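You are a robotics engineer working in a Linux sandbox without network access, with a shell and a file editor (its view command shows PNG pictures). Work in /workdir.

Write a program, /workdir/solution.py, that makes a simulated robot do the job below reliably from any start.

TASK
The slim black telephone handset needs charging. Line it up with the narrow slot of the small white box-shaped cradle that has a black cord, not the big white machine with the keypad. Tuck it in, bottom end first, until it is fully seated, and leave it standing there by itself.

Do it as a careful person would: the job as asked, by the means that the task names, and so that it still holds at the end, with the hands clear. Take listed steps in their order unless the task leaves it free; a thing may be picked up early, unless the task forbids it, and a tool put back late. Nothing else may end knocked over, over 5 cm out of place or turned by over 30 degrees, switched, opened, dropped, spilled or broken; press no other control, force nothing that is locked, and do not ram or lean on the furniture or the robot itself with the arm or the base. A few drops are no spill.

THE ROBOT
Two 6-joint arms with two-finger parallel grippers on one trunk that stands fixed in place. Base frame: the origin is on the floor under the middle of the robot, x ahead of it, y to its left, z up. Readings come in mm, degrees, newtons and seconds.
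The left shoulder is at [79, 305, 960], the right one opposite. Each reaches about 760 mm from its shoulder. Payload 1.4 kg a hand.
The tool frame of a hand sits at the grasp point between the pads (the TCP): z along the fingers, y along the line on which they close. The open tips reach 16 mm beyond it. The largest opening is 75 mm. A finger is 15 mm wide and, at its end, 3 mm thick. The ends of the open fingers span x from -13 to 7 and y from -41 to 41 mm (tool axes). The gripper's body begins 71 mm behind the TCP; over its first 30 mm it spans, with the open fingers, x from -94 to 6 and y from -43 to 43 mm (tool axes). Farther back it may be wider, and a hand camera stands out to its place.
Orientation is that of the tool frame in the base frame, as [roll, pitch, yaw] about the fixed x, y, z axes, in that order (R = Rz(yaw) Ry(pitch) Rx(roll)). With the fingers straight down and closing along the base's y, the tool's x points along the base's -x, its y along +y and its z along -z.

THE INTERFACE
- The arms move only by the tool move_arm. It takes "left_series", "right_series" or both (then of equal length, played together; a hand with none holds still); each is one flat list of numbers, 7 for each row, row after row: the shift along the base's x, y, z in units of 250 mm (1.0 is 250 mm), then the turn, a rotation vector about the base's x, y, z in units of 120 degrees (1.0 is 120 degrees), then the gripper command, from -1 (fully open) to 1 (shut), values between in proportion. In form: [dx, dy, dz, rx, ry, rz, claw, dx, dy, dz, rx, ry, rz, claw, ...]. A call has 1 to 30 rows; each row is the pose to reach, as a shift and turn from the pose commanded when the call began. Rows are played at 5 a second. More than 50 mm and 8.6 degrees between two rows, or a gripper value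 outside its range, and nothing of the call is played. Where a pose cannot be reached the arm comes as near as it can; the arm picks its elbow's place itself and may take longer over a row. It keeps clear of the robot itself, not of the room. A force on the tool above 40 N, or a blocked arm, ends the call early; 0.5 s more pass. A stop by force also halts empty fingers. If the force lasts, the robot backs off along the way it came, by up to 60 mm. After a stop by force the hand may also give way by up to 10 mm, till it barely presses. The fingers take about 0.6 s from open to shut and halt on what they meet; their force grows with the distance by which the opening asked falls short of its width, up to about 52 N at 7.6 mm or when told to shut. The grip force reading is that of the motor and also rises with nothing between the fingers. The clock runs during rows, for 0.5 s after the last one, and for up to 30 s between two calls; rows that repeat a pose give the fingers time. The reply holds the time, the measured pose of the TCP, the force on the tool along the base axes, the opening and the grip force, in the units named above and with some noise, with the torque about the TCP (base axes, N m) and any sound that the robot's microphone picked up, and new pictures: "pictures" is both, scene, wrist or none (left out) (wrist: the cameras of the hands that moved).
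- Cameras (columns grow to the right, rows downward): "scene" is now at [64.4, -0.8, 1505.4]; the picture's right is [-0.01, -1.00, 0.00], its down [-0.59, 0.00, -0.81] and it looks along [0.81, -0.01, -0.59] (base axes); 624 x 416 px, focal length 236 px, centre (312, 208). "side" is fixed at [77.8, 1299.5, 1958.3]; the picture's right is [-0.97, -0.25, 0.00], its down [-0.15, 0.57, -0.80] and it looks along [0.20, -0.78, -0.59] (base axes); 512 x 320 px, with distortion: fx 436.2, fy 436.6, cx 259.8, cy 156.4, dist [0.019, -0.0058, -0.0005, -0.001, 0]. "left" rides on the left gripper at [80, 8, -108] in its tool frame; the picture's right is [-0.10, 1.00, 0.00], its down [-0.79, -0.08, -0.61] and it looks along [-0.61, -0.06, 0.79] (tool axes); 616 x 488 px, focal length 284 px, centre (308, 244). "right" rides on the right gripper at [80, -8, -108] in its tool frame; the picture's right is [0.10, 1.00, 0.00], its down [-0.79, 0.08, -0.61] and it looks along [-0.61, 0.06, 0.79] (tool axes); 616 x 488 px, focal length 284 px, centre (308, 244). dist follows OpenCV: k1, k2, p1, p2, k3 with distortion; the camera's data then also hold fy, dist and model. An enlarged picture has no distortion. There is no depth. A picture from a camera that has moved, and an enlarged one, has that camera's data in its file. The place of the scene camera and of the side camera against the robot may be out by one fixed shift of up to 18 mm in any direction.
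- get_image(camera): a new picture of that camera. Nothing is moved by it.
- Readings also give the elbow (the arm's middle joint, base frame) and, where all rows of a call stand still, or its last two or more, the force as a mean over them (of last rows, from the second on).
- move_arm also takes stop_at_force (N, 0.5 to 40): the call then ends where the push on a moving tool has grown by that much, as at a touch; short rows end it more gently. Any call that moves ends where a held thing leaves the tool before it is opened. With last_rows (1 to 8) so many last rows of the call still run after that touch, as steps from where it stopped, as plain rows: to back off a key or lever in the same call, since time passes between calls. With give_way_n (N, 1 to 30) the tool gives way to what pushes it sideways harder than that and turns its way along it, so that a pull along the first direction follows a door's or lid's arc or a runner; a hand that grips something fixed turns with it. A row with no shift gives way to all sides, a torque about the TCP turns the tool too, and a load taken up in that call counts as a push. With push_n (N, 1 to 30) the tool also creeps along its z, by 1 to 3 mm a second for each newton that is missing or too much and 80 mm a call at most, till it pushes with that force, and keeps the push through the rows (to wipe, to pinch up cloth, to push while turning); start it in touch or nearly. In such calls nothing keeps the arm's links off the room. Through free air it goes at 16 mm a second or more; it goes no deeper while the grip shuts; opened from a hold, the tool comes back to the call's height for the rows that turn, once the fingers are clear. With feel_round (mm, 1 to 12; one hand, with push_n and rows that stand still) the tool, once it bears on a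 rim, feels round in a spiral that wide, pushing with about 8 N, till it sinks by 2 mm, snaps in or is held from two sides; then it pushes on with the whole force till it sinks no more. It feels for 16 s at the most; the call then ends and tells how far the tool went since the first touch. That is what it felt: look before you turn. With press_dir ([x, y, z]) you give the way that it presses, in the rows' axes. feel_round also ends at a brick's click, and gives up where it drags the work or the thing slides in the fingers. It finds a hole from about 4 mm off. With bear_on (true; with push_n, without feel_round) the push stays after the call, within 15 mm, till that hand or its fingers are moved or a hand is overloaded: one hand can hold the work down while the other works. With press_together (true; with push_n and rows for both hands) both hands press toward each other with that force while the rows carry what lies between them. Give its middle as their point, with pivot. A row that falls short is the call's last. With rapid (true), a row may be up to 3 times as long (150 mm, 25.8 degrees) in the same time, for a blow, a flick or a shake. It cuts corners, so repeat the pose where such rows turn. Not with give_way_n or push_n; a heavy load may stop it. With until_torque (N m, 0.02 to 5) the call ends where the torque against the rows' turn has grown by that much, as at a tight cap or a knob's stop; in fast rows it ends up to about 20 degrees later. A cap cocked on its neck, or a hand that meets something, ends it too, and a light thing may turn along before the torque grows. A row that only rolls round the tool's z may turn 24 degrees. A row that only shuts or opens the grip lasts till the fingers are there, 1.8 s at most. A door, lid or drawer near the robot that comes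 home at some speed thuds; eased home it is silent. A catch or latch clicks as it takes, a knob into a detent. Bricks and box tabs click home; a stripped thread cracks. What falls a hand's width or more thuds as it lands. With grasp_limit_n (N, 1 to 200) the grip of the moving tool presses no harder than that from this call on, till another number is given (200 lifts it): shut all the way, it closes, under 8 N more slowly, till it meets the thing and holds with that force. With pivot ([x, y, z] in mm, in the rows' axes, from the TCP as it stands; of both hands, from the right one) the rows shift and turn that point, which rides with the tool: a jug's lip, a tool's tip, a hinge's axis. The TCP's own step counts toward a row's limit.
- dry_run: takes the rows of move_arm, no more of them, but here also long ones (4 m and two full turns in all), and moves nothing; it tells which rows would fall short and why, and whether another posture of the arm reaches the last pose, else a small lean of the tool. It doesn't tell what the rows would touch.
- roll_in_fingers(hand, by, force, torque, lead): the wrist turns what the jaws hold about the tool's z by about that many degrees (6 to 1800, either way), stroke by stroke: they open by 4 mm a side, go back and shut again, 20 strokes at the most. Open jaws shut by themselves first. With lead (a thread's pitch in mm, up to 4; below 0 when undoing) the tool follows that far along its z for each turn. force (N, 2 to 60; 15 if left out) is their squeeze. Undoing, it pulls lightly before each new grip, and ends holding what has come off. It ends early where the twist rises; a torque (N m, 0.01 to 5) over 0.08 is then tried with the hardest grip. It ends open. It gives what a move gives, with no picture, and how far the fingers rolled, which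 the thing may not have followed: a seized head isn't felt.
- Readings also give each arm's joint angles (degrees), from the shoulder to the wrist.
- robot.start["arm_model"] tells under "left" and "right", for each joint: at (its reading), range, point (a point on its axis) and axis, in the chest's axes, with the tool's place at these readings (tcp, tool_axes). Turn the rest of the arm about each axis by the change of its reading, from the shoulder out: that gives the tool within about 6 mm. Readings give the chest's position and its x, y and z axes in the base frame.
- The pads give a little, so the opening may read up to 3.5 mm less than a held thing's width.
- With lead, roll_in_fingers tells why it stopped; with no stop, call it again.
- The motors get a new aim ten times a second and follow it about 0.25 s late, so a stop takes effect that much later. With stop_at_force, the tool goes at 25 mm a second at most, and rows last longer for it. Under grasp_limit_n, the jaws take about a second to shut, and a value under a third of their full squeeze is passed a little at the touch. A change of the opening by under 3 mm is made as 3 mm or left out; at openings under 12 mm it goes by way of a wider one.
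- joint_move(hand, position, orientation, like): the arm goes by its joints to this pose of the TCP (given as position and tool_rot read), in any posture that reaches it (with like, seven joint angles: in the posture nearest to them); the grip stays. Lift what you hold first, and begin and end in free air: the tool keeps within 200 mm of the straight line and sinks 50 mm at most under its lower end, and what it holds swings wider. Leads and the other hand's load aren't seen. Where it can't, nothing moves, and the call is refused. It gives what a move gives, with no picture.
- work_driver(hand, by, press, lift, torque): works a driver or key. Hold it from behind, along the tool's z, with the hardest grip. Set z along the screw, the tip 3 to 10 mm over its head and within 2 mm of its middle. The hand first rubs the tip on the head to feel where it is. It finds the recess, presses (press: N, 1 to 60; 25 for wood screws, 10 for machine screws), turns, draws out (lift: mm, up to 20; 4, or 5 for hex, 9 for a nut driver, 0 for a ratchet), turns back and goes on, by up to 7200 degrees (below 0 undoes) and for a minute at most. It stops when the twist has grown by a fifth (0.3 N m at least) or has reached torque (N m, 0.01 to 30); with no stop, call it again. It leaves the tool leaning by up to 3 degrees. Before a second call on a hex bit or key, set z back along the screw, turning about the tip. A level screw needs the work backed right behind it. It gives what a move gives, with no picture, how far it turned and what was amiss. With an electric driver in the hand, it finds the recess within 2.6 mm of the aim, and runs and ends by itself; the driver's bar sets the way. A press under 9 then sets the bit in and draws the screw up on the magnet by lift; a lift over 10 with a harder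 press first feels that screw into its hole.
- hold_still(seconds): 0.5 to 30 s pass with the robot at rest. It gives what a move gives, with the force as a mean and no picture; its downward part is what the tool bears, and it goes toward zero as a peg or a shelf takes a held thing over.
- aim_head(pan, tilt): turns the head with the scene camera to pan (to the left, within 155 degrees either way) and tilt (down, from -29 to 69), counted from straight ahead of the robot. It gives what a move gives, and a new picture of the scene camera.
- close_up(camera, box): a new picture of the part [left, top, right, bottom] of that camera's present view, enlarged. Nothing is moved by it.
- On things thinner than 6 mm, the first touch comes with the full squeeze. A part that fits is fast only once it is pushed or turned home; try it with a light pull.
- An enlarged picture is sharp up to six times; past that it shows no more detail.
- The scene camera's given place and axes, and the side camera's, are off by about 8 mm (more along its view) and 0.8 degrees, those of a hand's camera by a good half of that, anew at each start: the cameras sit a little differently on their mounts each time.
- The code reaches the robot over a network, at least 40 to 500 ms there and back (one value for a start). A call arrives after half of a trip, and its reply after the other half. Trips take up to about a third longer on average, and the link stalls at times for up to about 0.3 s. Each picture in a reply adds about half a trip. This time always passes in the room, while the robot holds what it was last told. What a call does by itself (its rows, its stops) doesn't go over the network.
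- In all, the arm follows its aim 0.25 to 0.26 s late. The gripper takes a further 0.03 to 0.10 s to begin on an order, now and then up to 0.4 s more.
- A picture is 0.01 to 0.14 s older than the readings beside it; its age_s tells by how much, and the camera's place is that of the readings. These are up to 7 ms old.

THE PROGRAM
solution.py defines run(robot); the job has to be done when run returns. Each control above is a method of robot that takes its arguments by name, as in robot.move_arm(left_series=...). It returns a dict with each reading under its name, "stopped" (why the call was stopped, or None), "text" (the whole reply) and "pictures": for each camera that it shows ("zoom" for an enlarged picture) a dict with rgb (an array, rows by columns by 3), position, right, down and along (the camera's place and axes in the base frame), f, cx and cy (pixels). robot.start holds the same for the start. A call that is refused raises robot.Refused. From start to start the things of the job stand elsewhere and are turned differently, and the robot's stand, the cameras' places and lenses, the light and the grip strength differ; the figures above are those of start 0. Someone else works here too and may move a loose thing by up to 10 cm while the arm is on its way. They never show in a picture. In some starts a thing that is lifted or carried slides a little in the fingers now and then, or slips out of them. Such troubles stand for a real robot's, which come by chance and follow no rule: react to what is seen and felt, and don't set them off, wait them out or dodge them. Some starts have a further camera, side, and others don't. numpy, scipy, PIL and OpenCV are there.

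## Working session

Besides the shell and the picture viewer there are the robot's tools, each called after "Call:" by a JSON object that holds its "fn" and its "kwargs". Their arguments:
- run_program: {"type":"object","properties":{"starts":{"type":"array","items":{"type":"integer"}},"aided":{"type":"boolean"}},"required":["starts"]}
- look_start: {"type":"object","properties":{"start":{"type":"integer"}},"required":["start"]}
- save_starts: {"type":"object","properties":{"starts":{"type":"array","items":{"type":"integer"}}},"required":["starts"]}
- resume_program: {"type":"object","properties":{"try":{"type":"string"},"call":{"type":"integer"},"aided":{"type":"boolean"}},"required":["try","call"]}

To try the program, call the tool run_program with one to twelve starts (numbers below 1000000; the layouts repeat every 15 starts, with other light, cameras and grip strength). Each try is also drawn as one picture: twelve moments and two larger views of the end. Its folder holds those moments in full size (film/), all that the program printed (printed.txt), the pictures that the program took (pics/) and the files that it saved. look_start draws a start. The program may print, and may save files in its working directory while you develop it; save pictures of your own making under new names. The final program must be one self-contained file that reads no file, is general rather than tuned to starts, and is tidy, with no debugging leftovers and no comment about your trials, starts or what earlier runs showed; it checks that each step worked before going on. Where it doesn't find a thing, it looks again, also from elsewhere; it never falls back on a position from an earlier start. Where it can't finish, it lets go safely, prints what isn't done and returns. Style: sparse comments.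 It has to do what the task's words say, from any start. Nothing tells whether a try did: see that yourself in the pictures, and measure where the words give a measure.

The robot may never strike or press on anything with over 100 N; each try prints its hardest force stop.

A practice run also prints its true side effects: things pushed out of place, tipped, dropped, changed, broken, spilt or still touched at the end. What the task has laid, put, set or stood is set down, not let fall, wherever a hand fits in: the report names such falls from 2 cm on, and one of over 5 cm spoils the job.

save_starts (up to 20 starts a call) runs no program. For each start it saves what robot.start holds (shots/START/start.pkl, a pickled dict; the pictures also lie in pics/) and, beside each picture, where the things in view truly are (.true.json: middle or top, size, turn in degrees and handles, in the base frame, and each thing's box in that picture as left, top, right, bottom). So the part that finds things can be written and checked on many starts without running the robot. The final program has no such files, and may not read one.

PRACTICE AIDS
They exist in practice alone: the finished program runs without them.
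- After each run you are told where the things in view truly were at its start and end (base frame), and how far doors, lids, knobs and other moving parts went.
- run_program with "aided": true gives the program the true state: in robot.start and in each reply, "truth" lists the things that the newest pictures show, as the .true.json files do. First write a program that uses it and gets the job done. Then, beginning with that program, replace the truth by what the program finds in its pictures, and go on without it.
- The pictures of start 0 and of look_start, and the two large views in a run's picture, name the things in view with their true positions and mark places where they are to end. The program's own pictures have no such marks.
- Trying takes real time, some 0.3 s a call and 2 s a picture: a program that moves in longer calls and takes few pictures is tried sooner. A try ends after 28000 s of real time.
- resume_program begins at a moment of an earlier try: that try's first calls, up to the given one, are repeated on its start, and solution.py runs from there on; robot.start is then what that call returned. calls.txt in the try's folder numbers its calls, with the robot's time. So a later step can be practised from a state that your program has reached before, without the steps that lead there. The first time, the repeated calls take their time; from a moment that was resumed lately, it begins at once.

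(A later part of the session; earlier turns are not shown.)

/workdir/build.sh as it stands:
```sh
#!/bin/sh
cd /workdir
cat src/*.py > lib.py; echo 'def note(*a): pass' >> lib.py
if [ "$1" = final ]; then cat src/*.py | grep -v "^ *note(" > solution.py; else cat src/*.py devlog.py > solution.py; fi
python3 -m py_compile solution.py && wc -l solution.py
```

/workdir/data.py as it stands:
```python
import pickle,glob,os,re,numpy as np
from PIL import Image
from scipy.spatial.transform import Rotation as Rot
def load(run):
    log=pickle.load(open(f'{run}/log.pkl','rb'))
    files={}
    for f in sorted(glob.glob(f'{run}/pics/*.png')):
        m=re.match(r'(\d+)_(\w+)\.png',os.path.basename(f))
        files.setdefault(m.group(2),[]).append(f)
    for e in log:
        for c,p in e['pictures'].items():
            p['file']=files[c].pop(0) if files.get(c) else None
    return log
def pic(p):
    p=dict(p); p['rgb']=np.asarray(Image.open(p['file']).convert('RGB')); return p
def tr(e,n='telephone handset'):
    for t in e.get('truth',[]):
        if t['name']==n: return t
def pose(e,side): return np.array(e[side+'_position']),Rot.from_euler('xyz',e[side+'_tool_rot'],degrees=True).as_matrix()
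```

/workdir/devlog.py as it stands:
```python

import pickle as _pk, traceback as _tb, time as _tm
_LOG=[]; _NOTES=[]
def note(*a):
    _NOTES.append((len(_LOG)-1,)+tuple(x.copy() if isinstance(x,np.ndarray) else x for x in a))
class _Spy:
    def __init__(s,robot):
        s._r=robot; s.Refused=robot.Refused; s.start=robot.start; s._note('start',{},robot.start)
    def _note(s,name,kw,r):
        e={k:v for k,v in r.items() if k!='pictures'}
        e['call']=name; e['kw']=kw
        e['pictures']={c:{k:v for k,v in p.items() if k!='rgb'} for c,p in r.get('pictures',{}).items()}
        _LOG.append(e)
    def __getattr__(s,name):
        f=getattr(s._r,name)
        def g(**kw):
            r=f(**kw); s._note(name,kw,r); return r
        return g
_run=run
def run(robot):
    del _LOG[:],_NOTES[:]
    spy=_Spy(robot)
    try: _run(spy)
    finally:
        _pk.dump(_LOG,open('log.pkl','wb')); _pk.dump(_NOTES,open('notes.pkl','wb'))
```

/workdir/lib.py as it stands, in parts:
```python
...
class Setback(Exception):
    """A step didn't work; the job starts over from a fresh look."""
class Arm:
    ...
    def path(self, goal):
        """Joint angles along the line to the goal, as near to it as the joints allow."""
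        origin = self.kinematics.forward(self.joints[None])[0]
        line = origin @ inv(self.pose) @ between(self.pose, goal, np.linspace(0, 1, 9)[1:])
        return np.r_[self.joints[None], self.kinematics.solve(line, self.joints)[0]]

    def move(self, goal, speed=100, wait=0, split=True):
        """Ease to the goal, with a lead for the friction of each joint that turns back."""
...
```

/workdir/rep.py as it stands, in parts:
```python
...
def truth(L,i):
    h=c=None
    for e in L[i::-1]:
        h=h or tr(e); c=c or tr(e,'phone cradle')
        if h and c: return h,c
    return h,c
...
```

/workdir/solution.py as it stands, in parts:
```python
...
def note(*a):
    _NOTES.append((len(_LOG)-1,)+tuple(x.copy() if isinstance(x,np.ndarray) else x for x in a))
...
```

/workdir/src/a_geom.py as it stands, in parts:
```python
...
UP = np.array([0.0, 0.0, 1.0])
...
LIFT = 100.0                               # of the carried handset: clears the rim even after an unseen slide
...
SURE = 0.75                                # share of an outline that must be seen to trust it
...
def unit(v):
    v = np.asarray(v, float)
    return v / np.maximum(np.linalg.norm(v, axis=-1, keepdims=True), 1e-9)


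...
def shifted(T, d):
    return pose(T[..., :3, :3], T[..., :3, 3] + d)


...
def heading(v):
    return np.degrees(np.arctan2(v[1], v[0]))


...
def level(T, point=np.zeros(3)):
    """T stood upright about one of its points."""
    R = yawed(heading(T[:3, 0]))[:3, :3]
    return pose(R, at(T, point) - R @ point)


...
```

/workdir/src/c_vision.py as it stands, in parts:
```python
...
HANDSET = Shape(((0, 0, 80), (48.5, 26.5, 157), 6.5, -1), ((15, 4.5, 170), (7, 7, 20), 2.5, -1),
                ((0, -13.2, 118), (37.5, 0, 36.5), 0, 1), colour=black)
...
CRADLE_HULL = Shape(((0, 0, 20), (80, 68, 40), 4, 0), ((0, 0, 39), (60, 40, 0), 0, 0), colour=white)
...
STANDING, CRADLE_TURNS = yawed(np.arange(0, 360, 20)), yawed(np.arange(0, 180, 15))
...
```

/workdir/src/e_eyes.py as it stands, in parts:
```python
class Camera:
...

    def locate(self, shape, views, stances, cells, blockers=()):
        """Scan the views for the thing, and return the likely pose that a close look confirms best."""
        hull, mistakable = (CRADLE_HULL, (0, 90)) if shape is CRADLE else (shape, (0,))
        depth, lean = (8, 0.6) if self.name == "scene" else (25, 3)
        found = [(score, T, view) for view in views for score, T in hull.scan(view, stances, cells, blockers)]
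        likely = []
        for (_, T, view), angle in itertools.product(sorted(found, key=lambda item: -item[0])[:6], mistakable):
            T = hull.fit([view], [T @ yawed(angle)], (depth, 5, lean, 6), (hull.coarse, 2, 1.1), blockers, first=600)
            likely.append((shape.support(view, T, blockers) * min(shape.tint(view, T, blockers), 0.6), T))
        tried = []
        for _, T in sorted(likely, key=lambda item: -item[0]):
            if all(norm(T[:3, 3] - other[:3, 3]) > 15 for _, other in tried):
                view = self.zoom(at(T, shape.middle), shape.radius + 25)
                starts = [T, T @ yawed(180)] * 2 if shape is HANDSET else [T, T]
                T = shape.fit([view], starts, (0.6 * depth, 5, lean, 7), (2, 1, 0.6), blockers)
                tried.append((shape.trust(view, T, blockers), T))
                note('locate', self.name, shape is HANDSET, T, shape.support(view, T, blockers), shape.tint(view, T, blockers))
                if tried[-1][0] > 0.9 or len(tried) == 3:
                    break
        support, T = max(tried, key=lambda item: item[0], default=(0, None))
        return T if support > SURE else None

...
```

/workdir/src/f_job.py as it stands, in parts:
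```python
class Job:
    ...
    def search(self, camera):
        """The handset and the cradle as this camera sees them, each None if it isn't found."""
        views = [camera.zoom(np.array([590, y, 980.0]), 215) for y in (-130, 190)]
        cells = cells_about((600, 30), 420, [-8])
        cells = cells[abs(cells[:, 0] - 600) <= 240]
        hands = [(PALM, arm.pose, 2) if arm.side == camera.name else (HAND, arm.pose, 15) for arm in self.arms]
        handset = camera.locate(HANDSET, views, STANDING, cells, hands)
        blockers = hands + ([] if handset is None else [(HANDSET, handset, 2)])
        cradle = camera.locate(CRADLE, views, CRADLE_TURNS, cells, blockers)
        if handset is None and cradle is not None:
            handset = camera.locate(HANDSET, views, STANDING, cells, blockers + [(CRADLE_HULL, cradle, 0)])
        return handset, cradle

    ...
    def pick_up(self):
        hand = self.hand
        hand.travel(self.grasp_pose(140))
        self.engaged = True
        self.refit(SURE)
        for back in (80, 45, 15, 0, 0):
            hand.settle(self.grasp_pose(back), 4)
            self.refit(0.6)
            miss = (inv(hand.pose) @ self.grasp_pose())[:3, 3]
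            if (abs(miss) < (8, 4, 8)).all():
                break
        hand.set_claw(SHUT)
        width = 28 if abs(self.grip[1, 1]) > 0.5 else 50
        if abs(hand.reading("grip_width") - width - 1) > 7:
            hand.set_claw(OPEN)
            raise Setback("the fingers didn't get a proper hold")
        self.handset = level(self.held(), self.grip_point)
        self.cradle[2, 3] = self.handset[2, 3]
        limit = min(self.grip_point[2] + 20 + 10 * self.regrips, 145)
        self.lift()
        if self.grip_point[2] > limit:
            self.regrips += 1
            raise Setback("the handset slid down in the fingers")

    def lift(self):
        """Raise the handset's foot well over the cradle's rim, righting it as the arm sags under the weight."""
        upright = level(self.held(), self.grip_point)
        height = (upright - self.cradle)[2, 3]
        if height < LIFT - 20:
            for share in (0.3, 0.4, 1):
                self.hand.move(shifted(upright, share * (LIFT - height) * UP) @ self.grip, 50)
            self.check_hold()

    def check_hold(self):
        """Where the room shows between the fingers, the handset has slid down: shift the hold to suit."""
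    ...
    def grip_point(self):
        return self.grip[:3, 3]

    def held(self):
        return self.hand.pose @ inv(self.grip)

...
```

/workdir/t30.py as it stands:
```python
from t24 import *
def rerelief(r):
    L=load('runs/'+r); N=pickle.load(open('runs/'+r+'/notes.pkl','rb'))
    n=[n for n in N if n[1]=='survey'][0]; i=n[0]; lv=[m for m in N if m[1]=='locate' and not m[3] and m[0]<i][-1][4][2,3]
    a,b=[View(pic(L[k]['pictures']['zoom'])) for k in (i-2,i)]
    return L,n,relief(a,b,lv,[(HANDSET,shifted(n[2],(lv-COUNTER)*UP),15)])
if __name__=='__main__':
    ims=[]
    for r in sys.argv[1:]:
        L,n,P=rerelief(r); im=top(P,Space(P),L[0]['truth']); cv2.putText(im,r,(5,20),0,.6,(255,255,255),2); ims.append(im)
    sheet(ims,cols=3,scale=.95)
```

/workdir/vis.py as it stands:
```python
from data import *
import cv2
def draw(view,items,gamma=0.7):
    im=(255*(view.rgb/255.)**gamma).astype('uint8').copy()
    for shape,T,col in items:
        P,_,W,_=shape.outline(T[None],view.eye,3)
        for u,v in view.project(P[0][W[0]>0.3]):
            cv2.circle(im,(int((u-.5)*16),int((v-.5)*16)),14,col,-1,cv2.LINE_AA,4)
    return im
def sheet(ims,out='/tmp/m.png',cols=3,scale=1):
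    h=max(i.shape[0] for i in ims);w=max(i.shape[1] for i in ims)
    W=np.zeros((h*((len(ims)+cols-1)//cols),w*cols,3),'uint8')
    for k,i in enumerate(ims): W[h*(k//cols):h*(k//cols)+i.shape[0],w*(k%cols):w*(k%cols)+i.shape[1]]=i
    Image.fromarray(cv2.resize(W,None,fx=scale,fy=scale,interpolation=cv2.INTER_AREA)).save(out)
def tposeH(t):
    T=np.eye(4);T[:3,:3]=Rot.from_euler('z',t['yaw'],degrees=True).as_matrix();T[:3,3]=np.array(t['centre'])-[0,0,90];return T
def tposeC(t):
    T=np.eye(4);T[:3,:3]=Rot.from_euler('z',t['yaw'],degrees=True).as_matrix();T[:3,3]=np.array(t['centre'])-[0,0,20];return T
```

View /tmp/m.png

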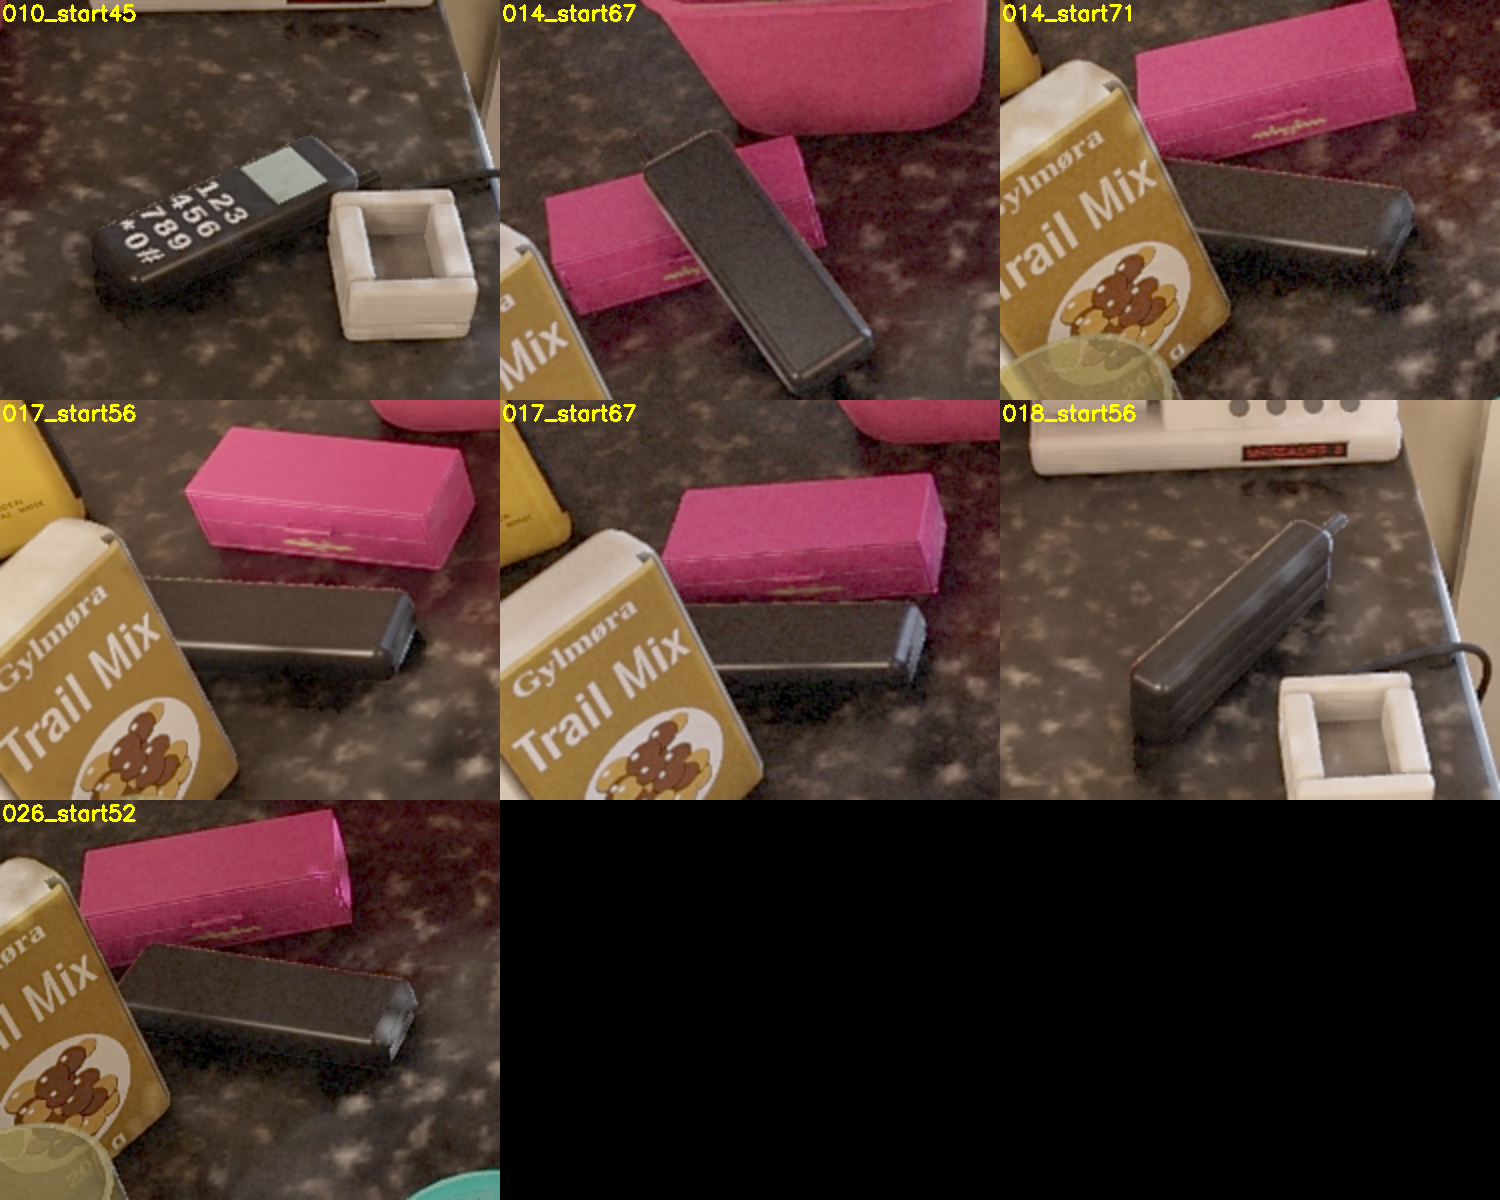

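```bash
cd /workdir && cat > t65.py <<'E'
from rep import *
import os
rows=[]
for run in sorted([r for r in glob.glob('runs/0*_start*') if r[5:8]>='009']):
    if not os.path.exists(run+'/log.pkl'): continue
    L=load(run); ref=None
    for i,e in enumerate(L):
        if e['call']!='move_arm' or 'truth' not in e: continue
        k=[k for k in e['kw'] if 'series' in k][0]; side=k.split('_')[0]; r=np.reshape(e['kw'][k],(-1,7)); h=truth(L,i)[0]
        if r[-1,6]<0.9: continue
        p=np.array(e[side+'_position']); R=Rotation.from_euler('xyz',e[side+'_tool_rot'],degrees=True).as_matrix()
        if not r[:,:6].any():
            if e[side+'_grip_width']>15: ref=(p,np.degrees(np.arcsin(-R[2,2])),e[side+'_grip_width'],heading(R[:,2]),h,i); last=(p,h)
            continue
        if ref is None: continue
        if e[side+'_grip_width']<15 or 'left the tool' in str(e['stopped']):
            h2=[tr(f) for f in L[i:i+12] if tr(f)]; h2=h2[-1] if h2 else h
            d=np.array(h2['centre'])-ref[4]['centre']; f=unit(R[:,2]*(1,1,0))
            print(run[5:].ljust(12),'L%2d'%(int(run.split('start')[1])%15),side[0],'dip%3.0f'%ref[1],'zTCP%4.0f'%(ref[0][2]-915),'w%3.0f'%ref[2],'calls%3d'%(i-ref[5]),'up before%4.0f H%4.0f'%(last[0][2]-ref[0][2],last[1]['centre'][2]-1005),'up%4.0f'%(p[2]-ref[0][2]),'fwd hand%4.0f'%((p-ref[0])@f),'fwd H%4.0f'%(d@f),'tilt',h2['tilt']); ref=None
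        last=(p,h)
E
python3 t65.py
```

```text
010_start45  L 0 r dip 30 zTCP 122 w 28 calls  2 up before  66 H  35 up  97 fwd hand -14 fwd H  85 tilt 90
010_start52  L 7 r dip -0 zTCP 138 w 28 calls  1 up before   0 H   0 up  71 fwd hand -11 fwd H   3 tilt 0
011_start45  L 0 r dip 30 zTCP 136 w 28 calls  1 up before   0 H   0 up  82 fwd hand -16 fwd H  -9 tilt 0
011_start51  L 6 r dip 35 zTCP 161 w 28 calls  1 up before   0 H   0 up  69 fwd hand -11 fwd H   2 tilt 0
011_start56  L11 l dip  5 zTCP 136 w 28 calls  1 up before   0 H   0 up  70 fwd hand -14 fwd H -10 tilt 0
011_start56  L11 l dip  5 zTCP 129 w 28 calls 51 up before  78 H  39 up  86 fwd hand  51 fwd H 105 tilt 24
012_start56  L11 l dip  5 zTCP 140 w 28 calls  1 up before   0 H   0 up  80 fwd hand  -1 fwd H  13 tilt 0
014_start56  L11 r dip  6 zTCP 133 w 50 calls  1 up before   0 H   0 up  77 fwd hand   1 fwd H  11 tilt 0
014_start56  L11 l dip 29 zTCP 126 w 28 calls  1 up before   0 H   0 up  76 fwd hand  -4 fwd H   7 tilt 0
014_start67  L 7 l dip -0 zTCP 149 w 50 calls  1 up before   0 H   0 up  82 fwd hand  -0 fwd H  85 tilt 70
014_start71  L11 r dip -0 zTCP 139 w 50 calls  1 up before   0 H   0 up  80 fwd hand   0 fwd H  77 tilt 90
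015_start107 L 2 l dip 12 zTCP 142 w 28 calls  1 up before   0 H   0 up  60 fwd hand   2 fwd H  -9 tilt 0
017_start203 L 8 l dip 11 zTCP 116 w 28 calls  1 up before   0 H   1 up  82 fwd hand  -3 fwd H -15 tilt 0
017_start56  L11 r dip  6 zTCP 125 w 50 calls  2 up before  65 H  64 up 107 fwd hand   2 fwd H 120 tilt 90
017_start67  L 7 r dip  0 zTCP 153 w 28 calls  1 up before   0 H   0 up  83 fwd hand  -0 fwd H 139 tilt 90
017_start71  L11 l dip -1 zTCP 139 w 28 calls  1 up before   0 H   0 up  73 fwd hand   0 fwd H -11 tilt 0
018_start52  L 7 r dip -6 zTCP 129 w 28 calls  1 up before   0 H   0 up  84 fwd hand  -2 fwd H  -4 tilt 0
018_start56  L11 l dip  6 zTCP 144 w 28 calls  2 up before  63 H  62 up 101 fwd hand   4 fwd H 142 tilt 90
026_start311 L11 r dip -0 zTCP 119 w 51 calls  2 up before   3 H   1 up  56 fwd hand   2 fwd H  -2 tilt 0
026_start45  L 0 r dip 11 zTCP 126 w 28 calls  3 up before  38 H  22 up 103 fwd hand   6 fwd H  12 tilt 0
026_start52  L 7 r dip  6 zTCP 121 w 28 calls  3 up before  39 H   1 up 115 fwd hand   1 fwd H  91 tilt 90
```

```bash
cd /workdir && for r in runs/026_*; do echo $r; python3 rep.py $r n | grep -E "plan|slide" | head -8 | cut -c1-150; done; cat t44.py
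```

```text
runs/026_start103
14 plan 1 <553.6 -176.1 927.0 y179 t0.0,0.0> 90.00 [ 0.7  0.6 -0.3] 0 0.00 1.00 0.00 14.45 
30 slide 34 34 
32 slide 34 34 
runs/026_start203
14 plan 0 <559.3 -52.5 927.0 y-0 t0.0,0.0> 93.80 [ 1.  -0.2 -0.2] 0 1.34 0.00 0.00 16.82 
32 slide 30 30 
34 slide 30 30 
runs/026_start311
14 plan 1 <455.0 -35.0 915.0 y165 t0.0,0.0> 118.00 [0.7 0.7 0. ] 0 0.00 0.00 14.45 55.98 
45 plan 0 <545.0 25.0 915.0 y30 t0.0,0.0> 90.00 [ 0.7  0.7 -0.3] 0 2.30 0.00 14.45 45.37 
65 slide 26 26 
67 slide 26 26 
90 plan 1 <544.0 -95.2 927.0 y0 t0.0,0.0> 90.00 [ 0.8  0.5 -0.3] 0 0.00 1.00 0.00 14.45 
107 slide 34 34 
109 slide 34 34 
runs/026_start45
15 plan 1 <604.0 -155.0 927.0 y180 t0.0,0.0> 93.80 [ 0.7  0.7 -0.2] 0 0.00 3.52 0.00 19.00 
43 plan 1 <604.0 -155.0 927.0 y180 t0.0,0.0> 90.00 [ 0.7  0.6 -0.3] 0 0.00 1.00 0.00 14.45 
60 slide 34 34 
62 slide 34 34 
runs/026_start51
16 plan 1 <545.3 -161.5 927.0 y-0 t0.0,0.0> 90.00 [ 0.7  0.6 -0.3] 0 0.00 1.00 0.00 14.45 
32 slide 44 34 
57 plan 1 <545.4 -161.4 927.0 y-0 t0.0,0.0> 90.00 [ 0.7  0.6 -0.3] 0 0.00 1.00 0.00 14.45 
74 slide 34 34 
76 slide 34 34 
runs/026_start52
14 plan 1 <565.5 -102.0 927.0 y0 t0.0,0.0> 106.27 [ 0.1  1.  -0.1] -10 9.19 0.00 0.00 30.17 
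114 plan 1 <566.4 -102.1 927.0 y-180 t0.0,0.0> 93.80 [ 1.  -0.  -0.2] 0 0.00 0.48 0.00 15.96 
290 plan 1 <565.2 -101.8 927.0 y-180 t0.0,0.0> 90.00 [ 1.  -0.  -0.3] 0 0.00 1.01 0.00 14.46 
334 plan 1 <566.6 -102.2 927.0 y-180 t0.0,0.0> 93.80 [ 1.  -0.  -0.2] 0 0.00 0.84 0.00 16.32 
runs/026_start56
14 plan 0 <575.0 25.0 915.0 y180 t0.0,0.0> 105.91 [ 0.7 -0.6 -0.4] 10 9.46 0.00 14.84 47.04 
31 slide 18 18 
33 slide 18 18 
55 plan 1 <538.7 -107.1 927.0 y-179 t0.0,0.0> 107.71 [ 1.   0.  -0.3] 0 0.00 0.00 0.00 20.54 
71 slide 38 16 
94 plan 1 <539.5 -107.3 927.0 y-179 t0.0,0.0> 90.00 [ 0.9  0.  -0.3] 0 0.66 1.00 0.00 15.12 
113 slide 34 34 
115 slide 34 34 
runs/026_start71
14 plan 0 <515.0 25.0 915.0 y-165 t0.0,0.0> 105.91 [ 0.7 -0.6 -0.4] 10 8.43 0.00 14.45 46.49 
31 slide 18 18 
33 slide 18 18 
58 plan 1 <555.3 -101.3 927.0 y-179 t0.0,0.0> 105.91 [ 0.9  0.1 -0.4] 0 0.88 0.00 0.00 20.21 
74 slide 18 18 
76 slide 23 18 
from t30 import *
out=[]
lib.note=lambda *a: out.append(a)
for r in sys.argv[1:]:
    L,n,P=rerelief(r)
    class R: start=L[0]
    job=Job(R); job.handset,job.cradle=n[2],n[3]; job.space=Space(np.r_[P,apply(n[3],CRADLE_TOP)]); print(r,int(r.split('start')[1])%15,end='')
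    for step in range(3):
        try: half=job.plan()
        except Setback: print(' none',end=''); break
        a=out[-1]; w='T' if abs(job.grip[1,1])>.5 else 'W'
        print(f" | {job.hand.side[0]}{w} dip{np.degrees(np.arcsin(-job.grip[2,2])):.0f} h{job.grip[2,3]:.0f} sk{job.skew} t{a[6]:.0f},{a[7]:.0f}",end='')
        if half is None: break
        job.handset=half; print(' ->',half[:2,3].round(),end='')
    print()
```

```bash
cd /workdir && python3 rep.py runs/026_start52 n 40 999 | awk '($2=="locate" && $4=="True" && $10>0.68) || $2=="survey" || $2=="refit"' | cut -c1-140; for r in runs/02[01]_*; do python3 rep.py $r n | awk '$2=="locate" && $3!="scene" && $4=="True"' | sed "s#^#$r #"; done
```

```text
66 locate right True <466.4 -197.6 899.2 y124 t1.8,-2.7> 0.69 0.68 
89 locate scene True <408.0 322.8 912.5 y-128 t-0.1,-0.5> 0.69 0.42 
106 locate right True <456.3 -194.6 902.0 y175 t2.9,-7.3> 0.80 0.68 
114 survey <456.7 -191.7 920.6 y180 t0.0,0.0> <566.4 -102.1 915.0 y0 t0.0,0.0>  TRUE H[570.0, 242.0, 929.0] y165.0 C[550.0, -110.0, 935.0] y
117 refit <474.1 -208.0 950.0 y178 t4.8,-0.3> 0.65 0.07  TRUE H[570.0, 242.0, 929.0] y165.0
192 locate right True <460.6 -197.7 902.8 y122 t2.7,-1.3> 0.69 0.74 
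196 locate right True <460.8 -198.2 903.1 y122 t2.5,-1.6> 0.71 0.72 
283 locate right True <448.6 -197.3 915.9 y175 t3.8,-9.3> 0.79 0.73 
290 survey <455.3 -191.6 920.5 y179 t0.0,0.0> <565.2 -101.8 915.0 y0 t0.0,0.0>  TRUE H[570.0, 242.0, 929.0] y165.0 C[550.0, -110.0, 935.0] y
293 refit <473.4 -202.3 943.1 y179 t5.0,1.4> 0.69 0.14  TRUE H[570.0, 242.0, 929.0] y165.0
302 locate scene True <400.3 314.0 923.8 y-138 t-0.5,0.3> 0.69 0.42 
323 locate right True <446.0 -195.4 916.7 y174 t4.2,-8.5> 0.75 0.77 
328 locate right True <444.1 -195.4 915.8 y175 t4.2,-7.6> 0.78 0.76 
334 survey <452.6 -191.3 920.6 y179 t0.0,0.0> <566.6 -102.2 915.0 y0 t0.0,0.0>  TRUE H[570.0, 242.0, 929.0] y165.0 C[550.0, -110.0, 935.0] y
337 refit <472.2 -205.2 957.2 y177 t4.9,1.8> 0.65 0.04  TRUE H[570.0, 242.0, 929.0] y165.0
runs/020_start107 16 locate right True <640.0 135.0 907.0 y100 t0.0,0.0> 0.00 0.00 
runs/020_start107 17 locate right True <620.0 110.0 907.0 y120 t0.0,0.0> 0.00 0.00 
runs/020_start107 18 locate right True <690.0 190.0 907.0 y120 t0.0,0.0> 0.00 0.00 
runs/020_start107 26 locate left True <505.0 80.0 907.0 y140 t0.0,0.0> 0.00 0.00 
runs/020_start107 27 locate left True <630.0 -395.0 907.0 y-60 t0.0,0.0> 0.00 0.00 
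runs/020_start107 28 locate left True <455.0 285.0 907.0 y160 t0.0,0.0> 0.00 0.00 
runs/020_start107 42 locate right True <710.0 215.0 907.0 y140 t0.0,0.0> 0.00 0.00 
runs/020_start107 43 locate right True <660.0 160.0 907.0 y-20 t0.0,0.0> 0.00 0.00 
runs/020_start107 44 locate right True <640.0 135.0 907.0 y160 t0.0,0.0> 0.00 0.00 
runs/020_start107 52 locate left True <500.0 80.0 907.0 y140 t0.0,0.0> 0.00 0.00 
runs/020_start107 53 locate left True <630.0 330.0 907.0 y120 t0.0,0.0> 0.00 0.00 
runs/020_start107 54 locate left True <495.0 150.0 907.0 y100 t0.0,0.0> 0.00 0.00 
runs/020_start107 69 locate right True <710.0 220.0 907.0 y140 t0.0,0.0> 0.00 0.00 
runs/020_start107 70 locate right True <650.0 155.0 907.0 y-160 t0.0,0.0> 0.00 0.00 
runs/020_start107 71 locate right True <630.0 130.0 907.0 y120 t0.0,0.0> 0.00 0.00 
runs/020_start107 79 locate left True <500.0 80.0 907.0 y140 t0.0,0.0> 0.00 0.00 
runs/020_start107 80 locate left True <580.0 -45.0 907.0 y20 t0.0,0.0> 0.00 0.00 
runs/020_start107 81 locate left True <630.0 -395.0 907.0 y-60 t0.0,0.0> 0.00 0.00 
runs/020_start107 96 locate right True <640.0 135.0 907.0 y100 t0.0,0.0> 0.00 0.00 
runs/020_start107 97 locate right True <710.0 215.0 907.0 y140 t0.0,0.0> 0.00 0.00 
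runs/020_start107 98 locate right True <685.0 185.0 907.0 y160 t0.0,0.0> 0.00 0.00 
runs/020_start107 106 locate left True <500.0 80.0 907.0 y140 t0.0,0.0> 0.00 0.00 
runs/020_start107 107 locate left True <630.0 -405.0 907.0 y-60 t0.0,0.0> 0.00 0.00 
runs/020_start107 108 locate left True <495.0 150.0 907.0 y100 t0.0,0.0> 0.00 0.00 
runs/020_start107 123 locate right True <640.0 140.0 907.0 y100 t0.0,0.0> 0.00 0.00 
runs/020_start107 124 locate right True <650.0 165.0 907.0 y40 t0.0,0.0> 0.00 0.00 
runs/020_start107 125 locate right True <710.0 220.0 907.0 y140 t0.0,0.0> 0.00 0.00 
runs/020_start107 134 locate left True <500.0 80.0 907.0 y140 t0.0,0.0> 0.00 0.00 
runs/020_start107 135 locate left True <455.0 290.0 907.0 y-180 t0.0,0.0> 0.00 0.00 
runs/020_start107 136 locate left True <450.0 120.0 907.0 y-20 t0.0,0.0> 0.00 0.00 
runs/020_start107 151 locate right True <640.0 135.0 907.0 y100 t0.0,0.0> 0.00 0.00 
runs/020_start107 152 locate right True <710.0 215.0 907.0 y140 t0.0,0.0> 0.00 0.00 
runs/020_start107 153 locate right True <690.0 190.0 907.0 y160 t0.0,0.0> 0.00 0.00 
runs/020_start107 161 locate left True <500.0 80.0 907.0 y140 t0.0,0.0> 0.00 0.00 
runs/020_start107 162 locate left True <530.0 300.0 907.0 y60 t0.0,0.0> 0.00 0.00 
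runs/020_start107 163 locate left True <495.0 150.0 907.0 y100 t0.0,0.0> 0.00 0.00 
runs/020_start107 178 locate right True <635.0 130.0 907.0 y120 t0.0,0.0> 0.00 0.00 
runs/020_start107 179 locate right True <710.0 215.0 907.0 y140 t0.0,0.0> 0.00 0.00 
runs/020_start107 180 locate right True <690.0 190.0 907.0 y160 t0.0,0.0> 0.00 0.00 
runs/020_start107 188 locate left True <500.0 80.0 907.0 y140 t0.0,0.0> 0.00 0.00 
runs/020_start107 189 locate left True <450.0 120.0 907.0 y-20 t0.0,0.0> 0.00 0.00 
runs/020_start107 190 locate left True <415.0 110.0 907.0 y-40 t0.0,0.0> 0.00 0.00 
runs/020_start107 205 locate right True <640.0 140.0 907.0 y100 t0.0,0.0> 0.00 0.00 
runs/020_start107 206 locate right True <710.0 220.0 907.0 y140 t0.0,0.0> 0.00 0.00 
runs/020_start107 207 locate right True <625.0 120.0 907.0 y140 t0.0,0.0> 0.00 0.00 
runs/020_start107 216 locate left True <500.0 80.0 907.0 y140 t0.0,0.0> 0.00 0.00 
runs/020_start107 217 locate left True <630.0 -395.0 907.0 y-60 t0.0,0.0> 0.00 0.00 
runs/020_start107 218 locate left True <575.0 -40.0 907.0 y20 t0.0,0.0> 0.00 0.00 
runs/021_start100 17 locate right True <622.4 69.3 888.3 y-134 t-5.8,2.5> 0.83 0.84 
runs/021_start100 18 locate right True <622.2 69.1 888.7 y-134 t-5.5,2.3> 0.83 0.84 
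runs/021_start100 19 locate right True <629.4 76.1 889.0 y-135 t7.2,-10.9> 0.93 1.00 
runs/021_start102 16 locate right True <472.9 -46.0 889.9 y117 t-3.4,1.8> 0.78 0.94 
runs/021_start102 17 locate right True <442.4 -64.5 901.3 y48 t-3.6,1.4> 0.82 0.99 
runs/021_start102 18 locate right True <455.8 -177.3 904.1 y-179 t7.0,-8.0> 0.81 0.67 
runs/021_start107 16 locate right True <618.0 110.2 929.3 y164 t-4.2,2.9> 0.68 0.85 
runs/021_start107 17 locate right True <574.1 -246.0 931.0 y84 t-0.0,0.2> 0.75 0.55 
runs/021_start107 18 locate right True <615.0 107.3 932.3 y173 t-1.1,0.1> 0.69 0.89 
runs/021_start107 42 locate right True <621.8 117.5 904.1 y164 t-1.5,0.6> 0.66 0.89 
runs/021_start107 43 locate right True <607.5 413.2 914.8 y77 t-6.0,2.5> 0.66 0.52 
runs/021_start107 44 locate right True <623.3 119.3 932.7 y159 t-0.9,-0.3> 0.63 0.96 
runs/021_start107 46 locate right True <622.3 117.7 903.6 y161 t-2.1,1.0> 0.60 0.88 
runs/021_start107 47 locate right True <607.4 413.1 914.9 y77 t-6.4,2.8> 0.68 0.49 
runs/021_start107 48 locate right True <624.1 120.0 930.5 y154 t-1.0,-0.2> 0.65 0.95 
runs/021_start107 55 locate left True <630.3 113.4 943.9 y-21 t-1.8,-4.1> 0.95 0.98 
```

```bash
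cd /workdir && python3 - <<'E'
def sub(f,a,b):
    s=open(f).read(); assert s.count(a)==1,(f,a); open(f,'w').write(s.replace(a,b))
f='src/f_job.py'
sub(f,'''        self.lift()
        if self.grip_point[2] > limit:
            self.regrips += 1
            raise Setback("the handset slid down in the fingers")

    def lift(self):
        """Raise the handset's foot well over the cradle's rim, righting it as the arm sags under the weight."""
        upright = level(self.held(), self.grip_point)
        height = (upright - self.cradle)[2, 3]
        if height < LIFT - 20:
            for share in (0.3, 0.4, 1):
                self.hand.move(shifted(upright, share * (LIFT - height) * UP) @ self.grip, 50)
            self.check_hold()
''','''        for heights in ((30, 40), (LIFT,)):
            self.lift(*heights)
            if self.grip_point[2] > limit:
                self.regrips += 1
                raise Setback("the handset slid down in the fingers")

    def lift(self, *heights):
        """Raise the handset's foot to each height in turn, righting it as the arm sags under the weight."""
        upright = level(self.held(), self.grip_point)
        for height in heights:
            self.hand.move(shifted(upright, (height - (upright - self.cradle)[2, 3]) * UP) @ self.grip, 50)
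        self.check_hold()
''')
sub(f,'''        self.lift()
        goal = shifted(place, LIFT * UP) @ self.grip
''','''        if (self.held() - self.cradle)[2, 3] < LIFT - 20:
            self.lift(LIFT)
        goal = shifted(place, LIFT * UP) @ self.grip
''')
sub(f,'''        handset = camera.locate(HANDSET, views, STANDING, cells, hands)
''','''        enough = SURE if camera is self.head else 0.85
        handset = camera.locate(HANDSET, views, STANDING, cells, hands, enough)
''')
sub(f,"blockers + [(CRADLE_HULL, cradle, 0)])","blockers + [(CRADLE_HULL, cradle, 0)], enough)")
f='src/e_eyes.py'
sub(f,"cells, blockers=()):","cells, blockers, enough=SURE):")
sub(f,"support > SURE else","support > enough else")
E
./build.sh; awk 'length>120' src/*.py | grep -v "note("
```

```text
1112 solution.py
```

```bash
cd /workdir && ./build.sh final && grep -c "note(" solution.py; awk 'length>120' solution.py; cp solution.py old/final_v5.py; rm -rf old/src_v5; cp -r src old/src_v5
```

```text
1073 solution.py
0
```

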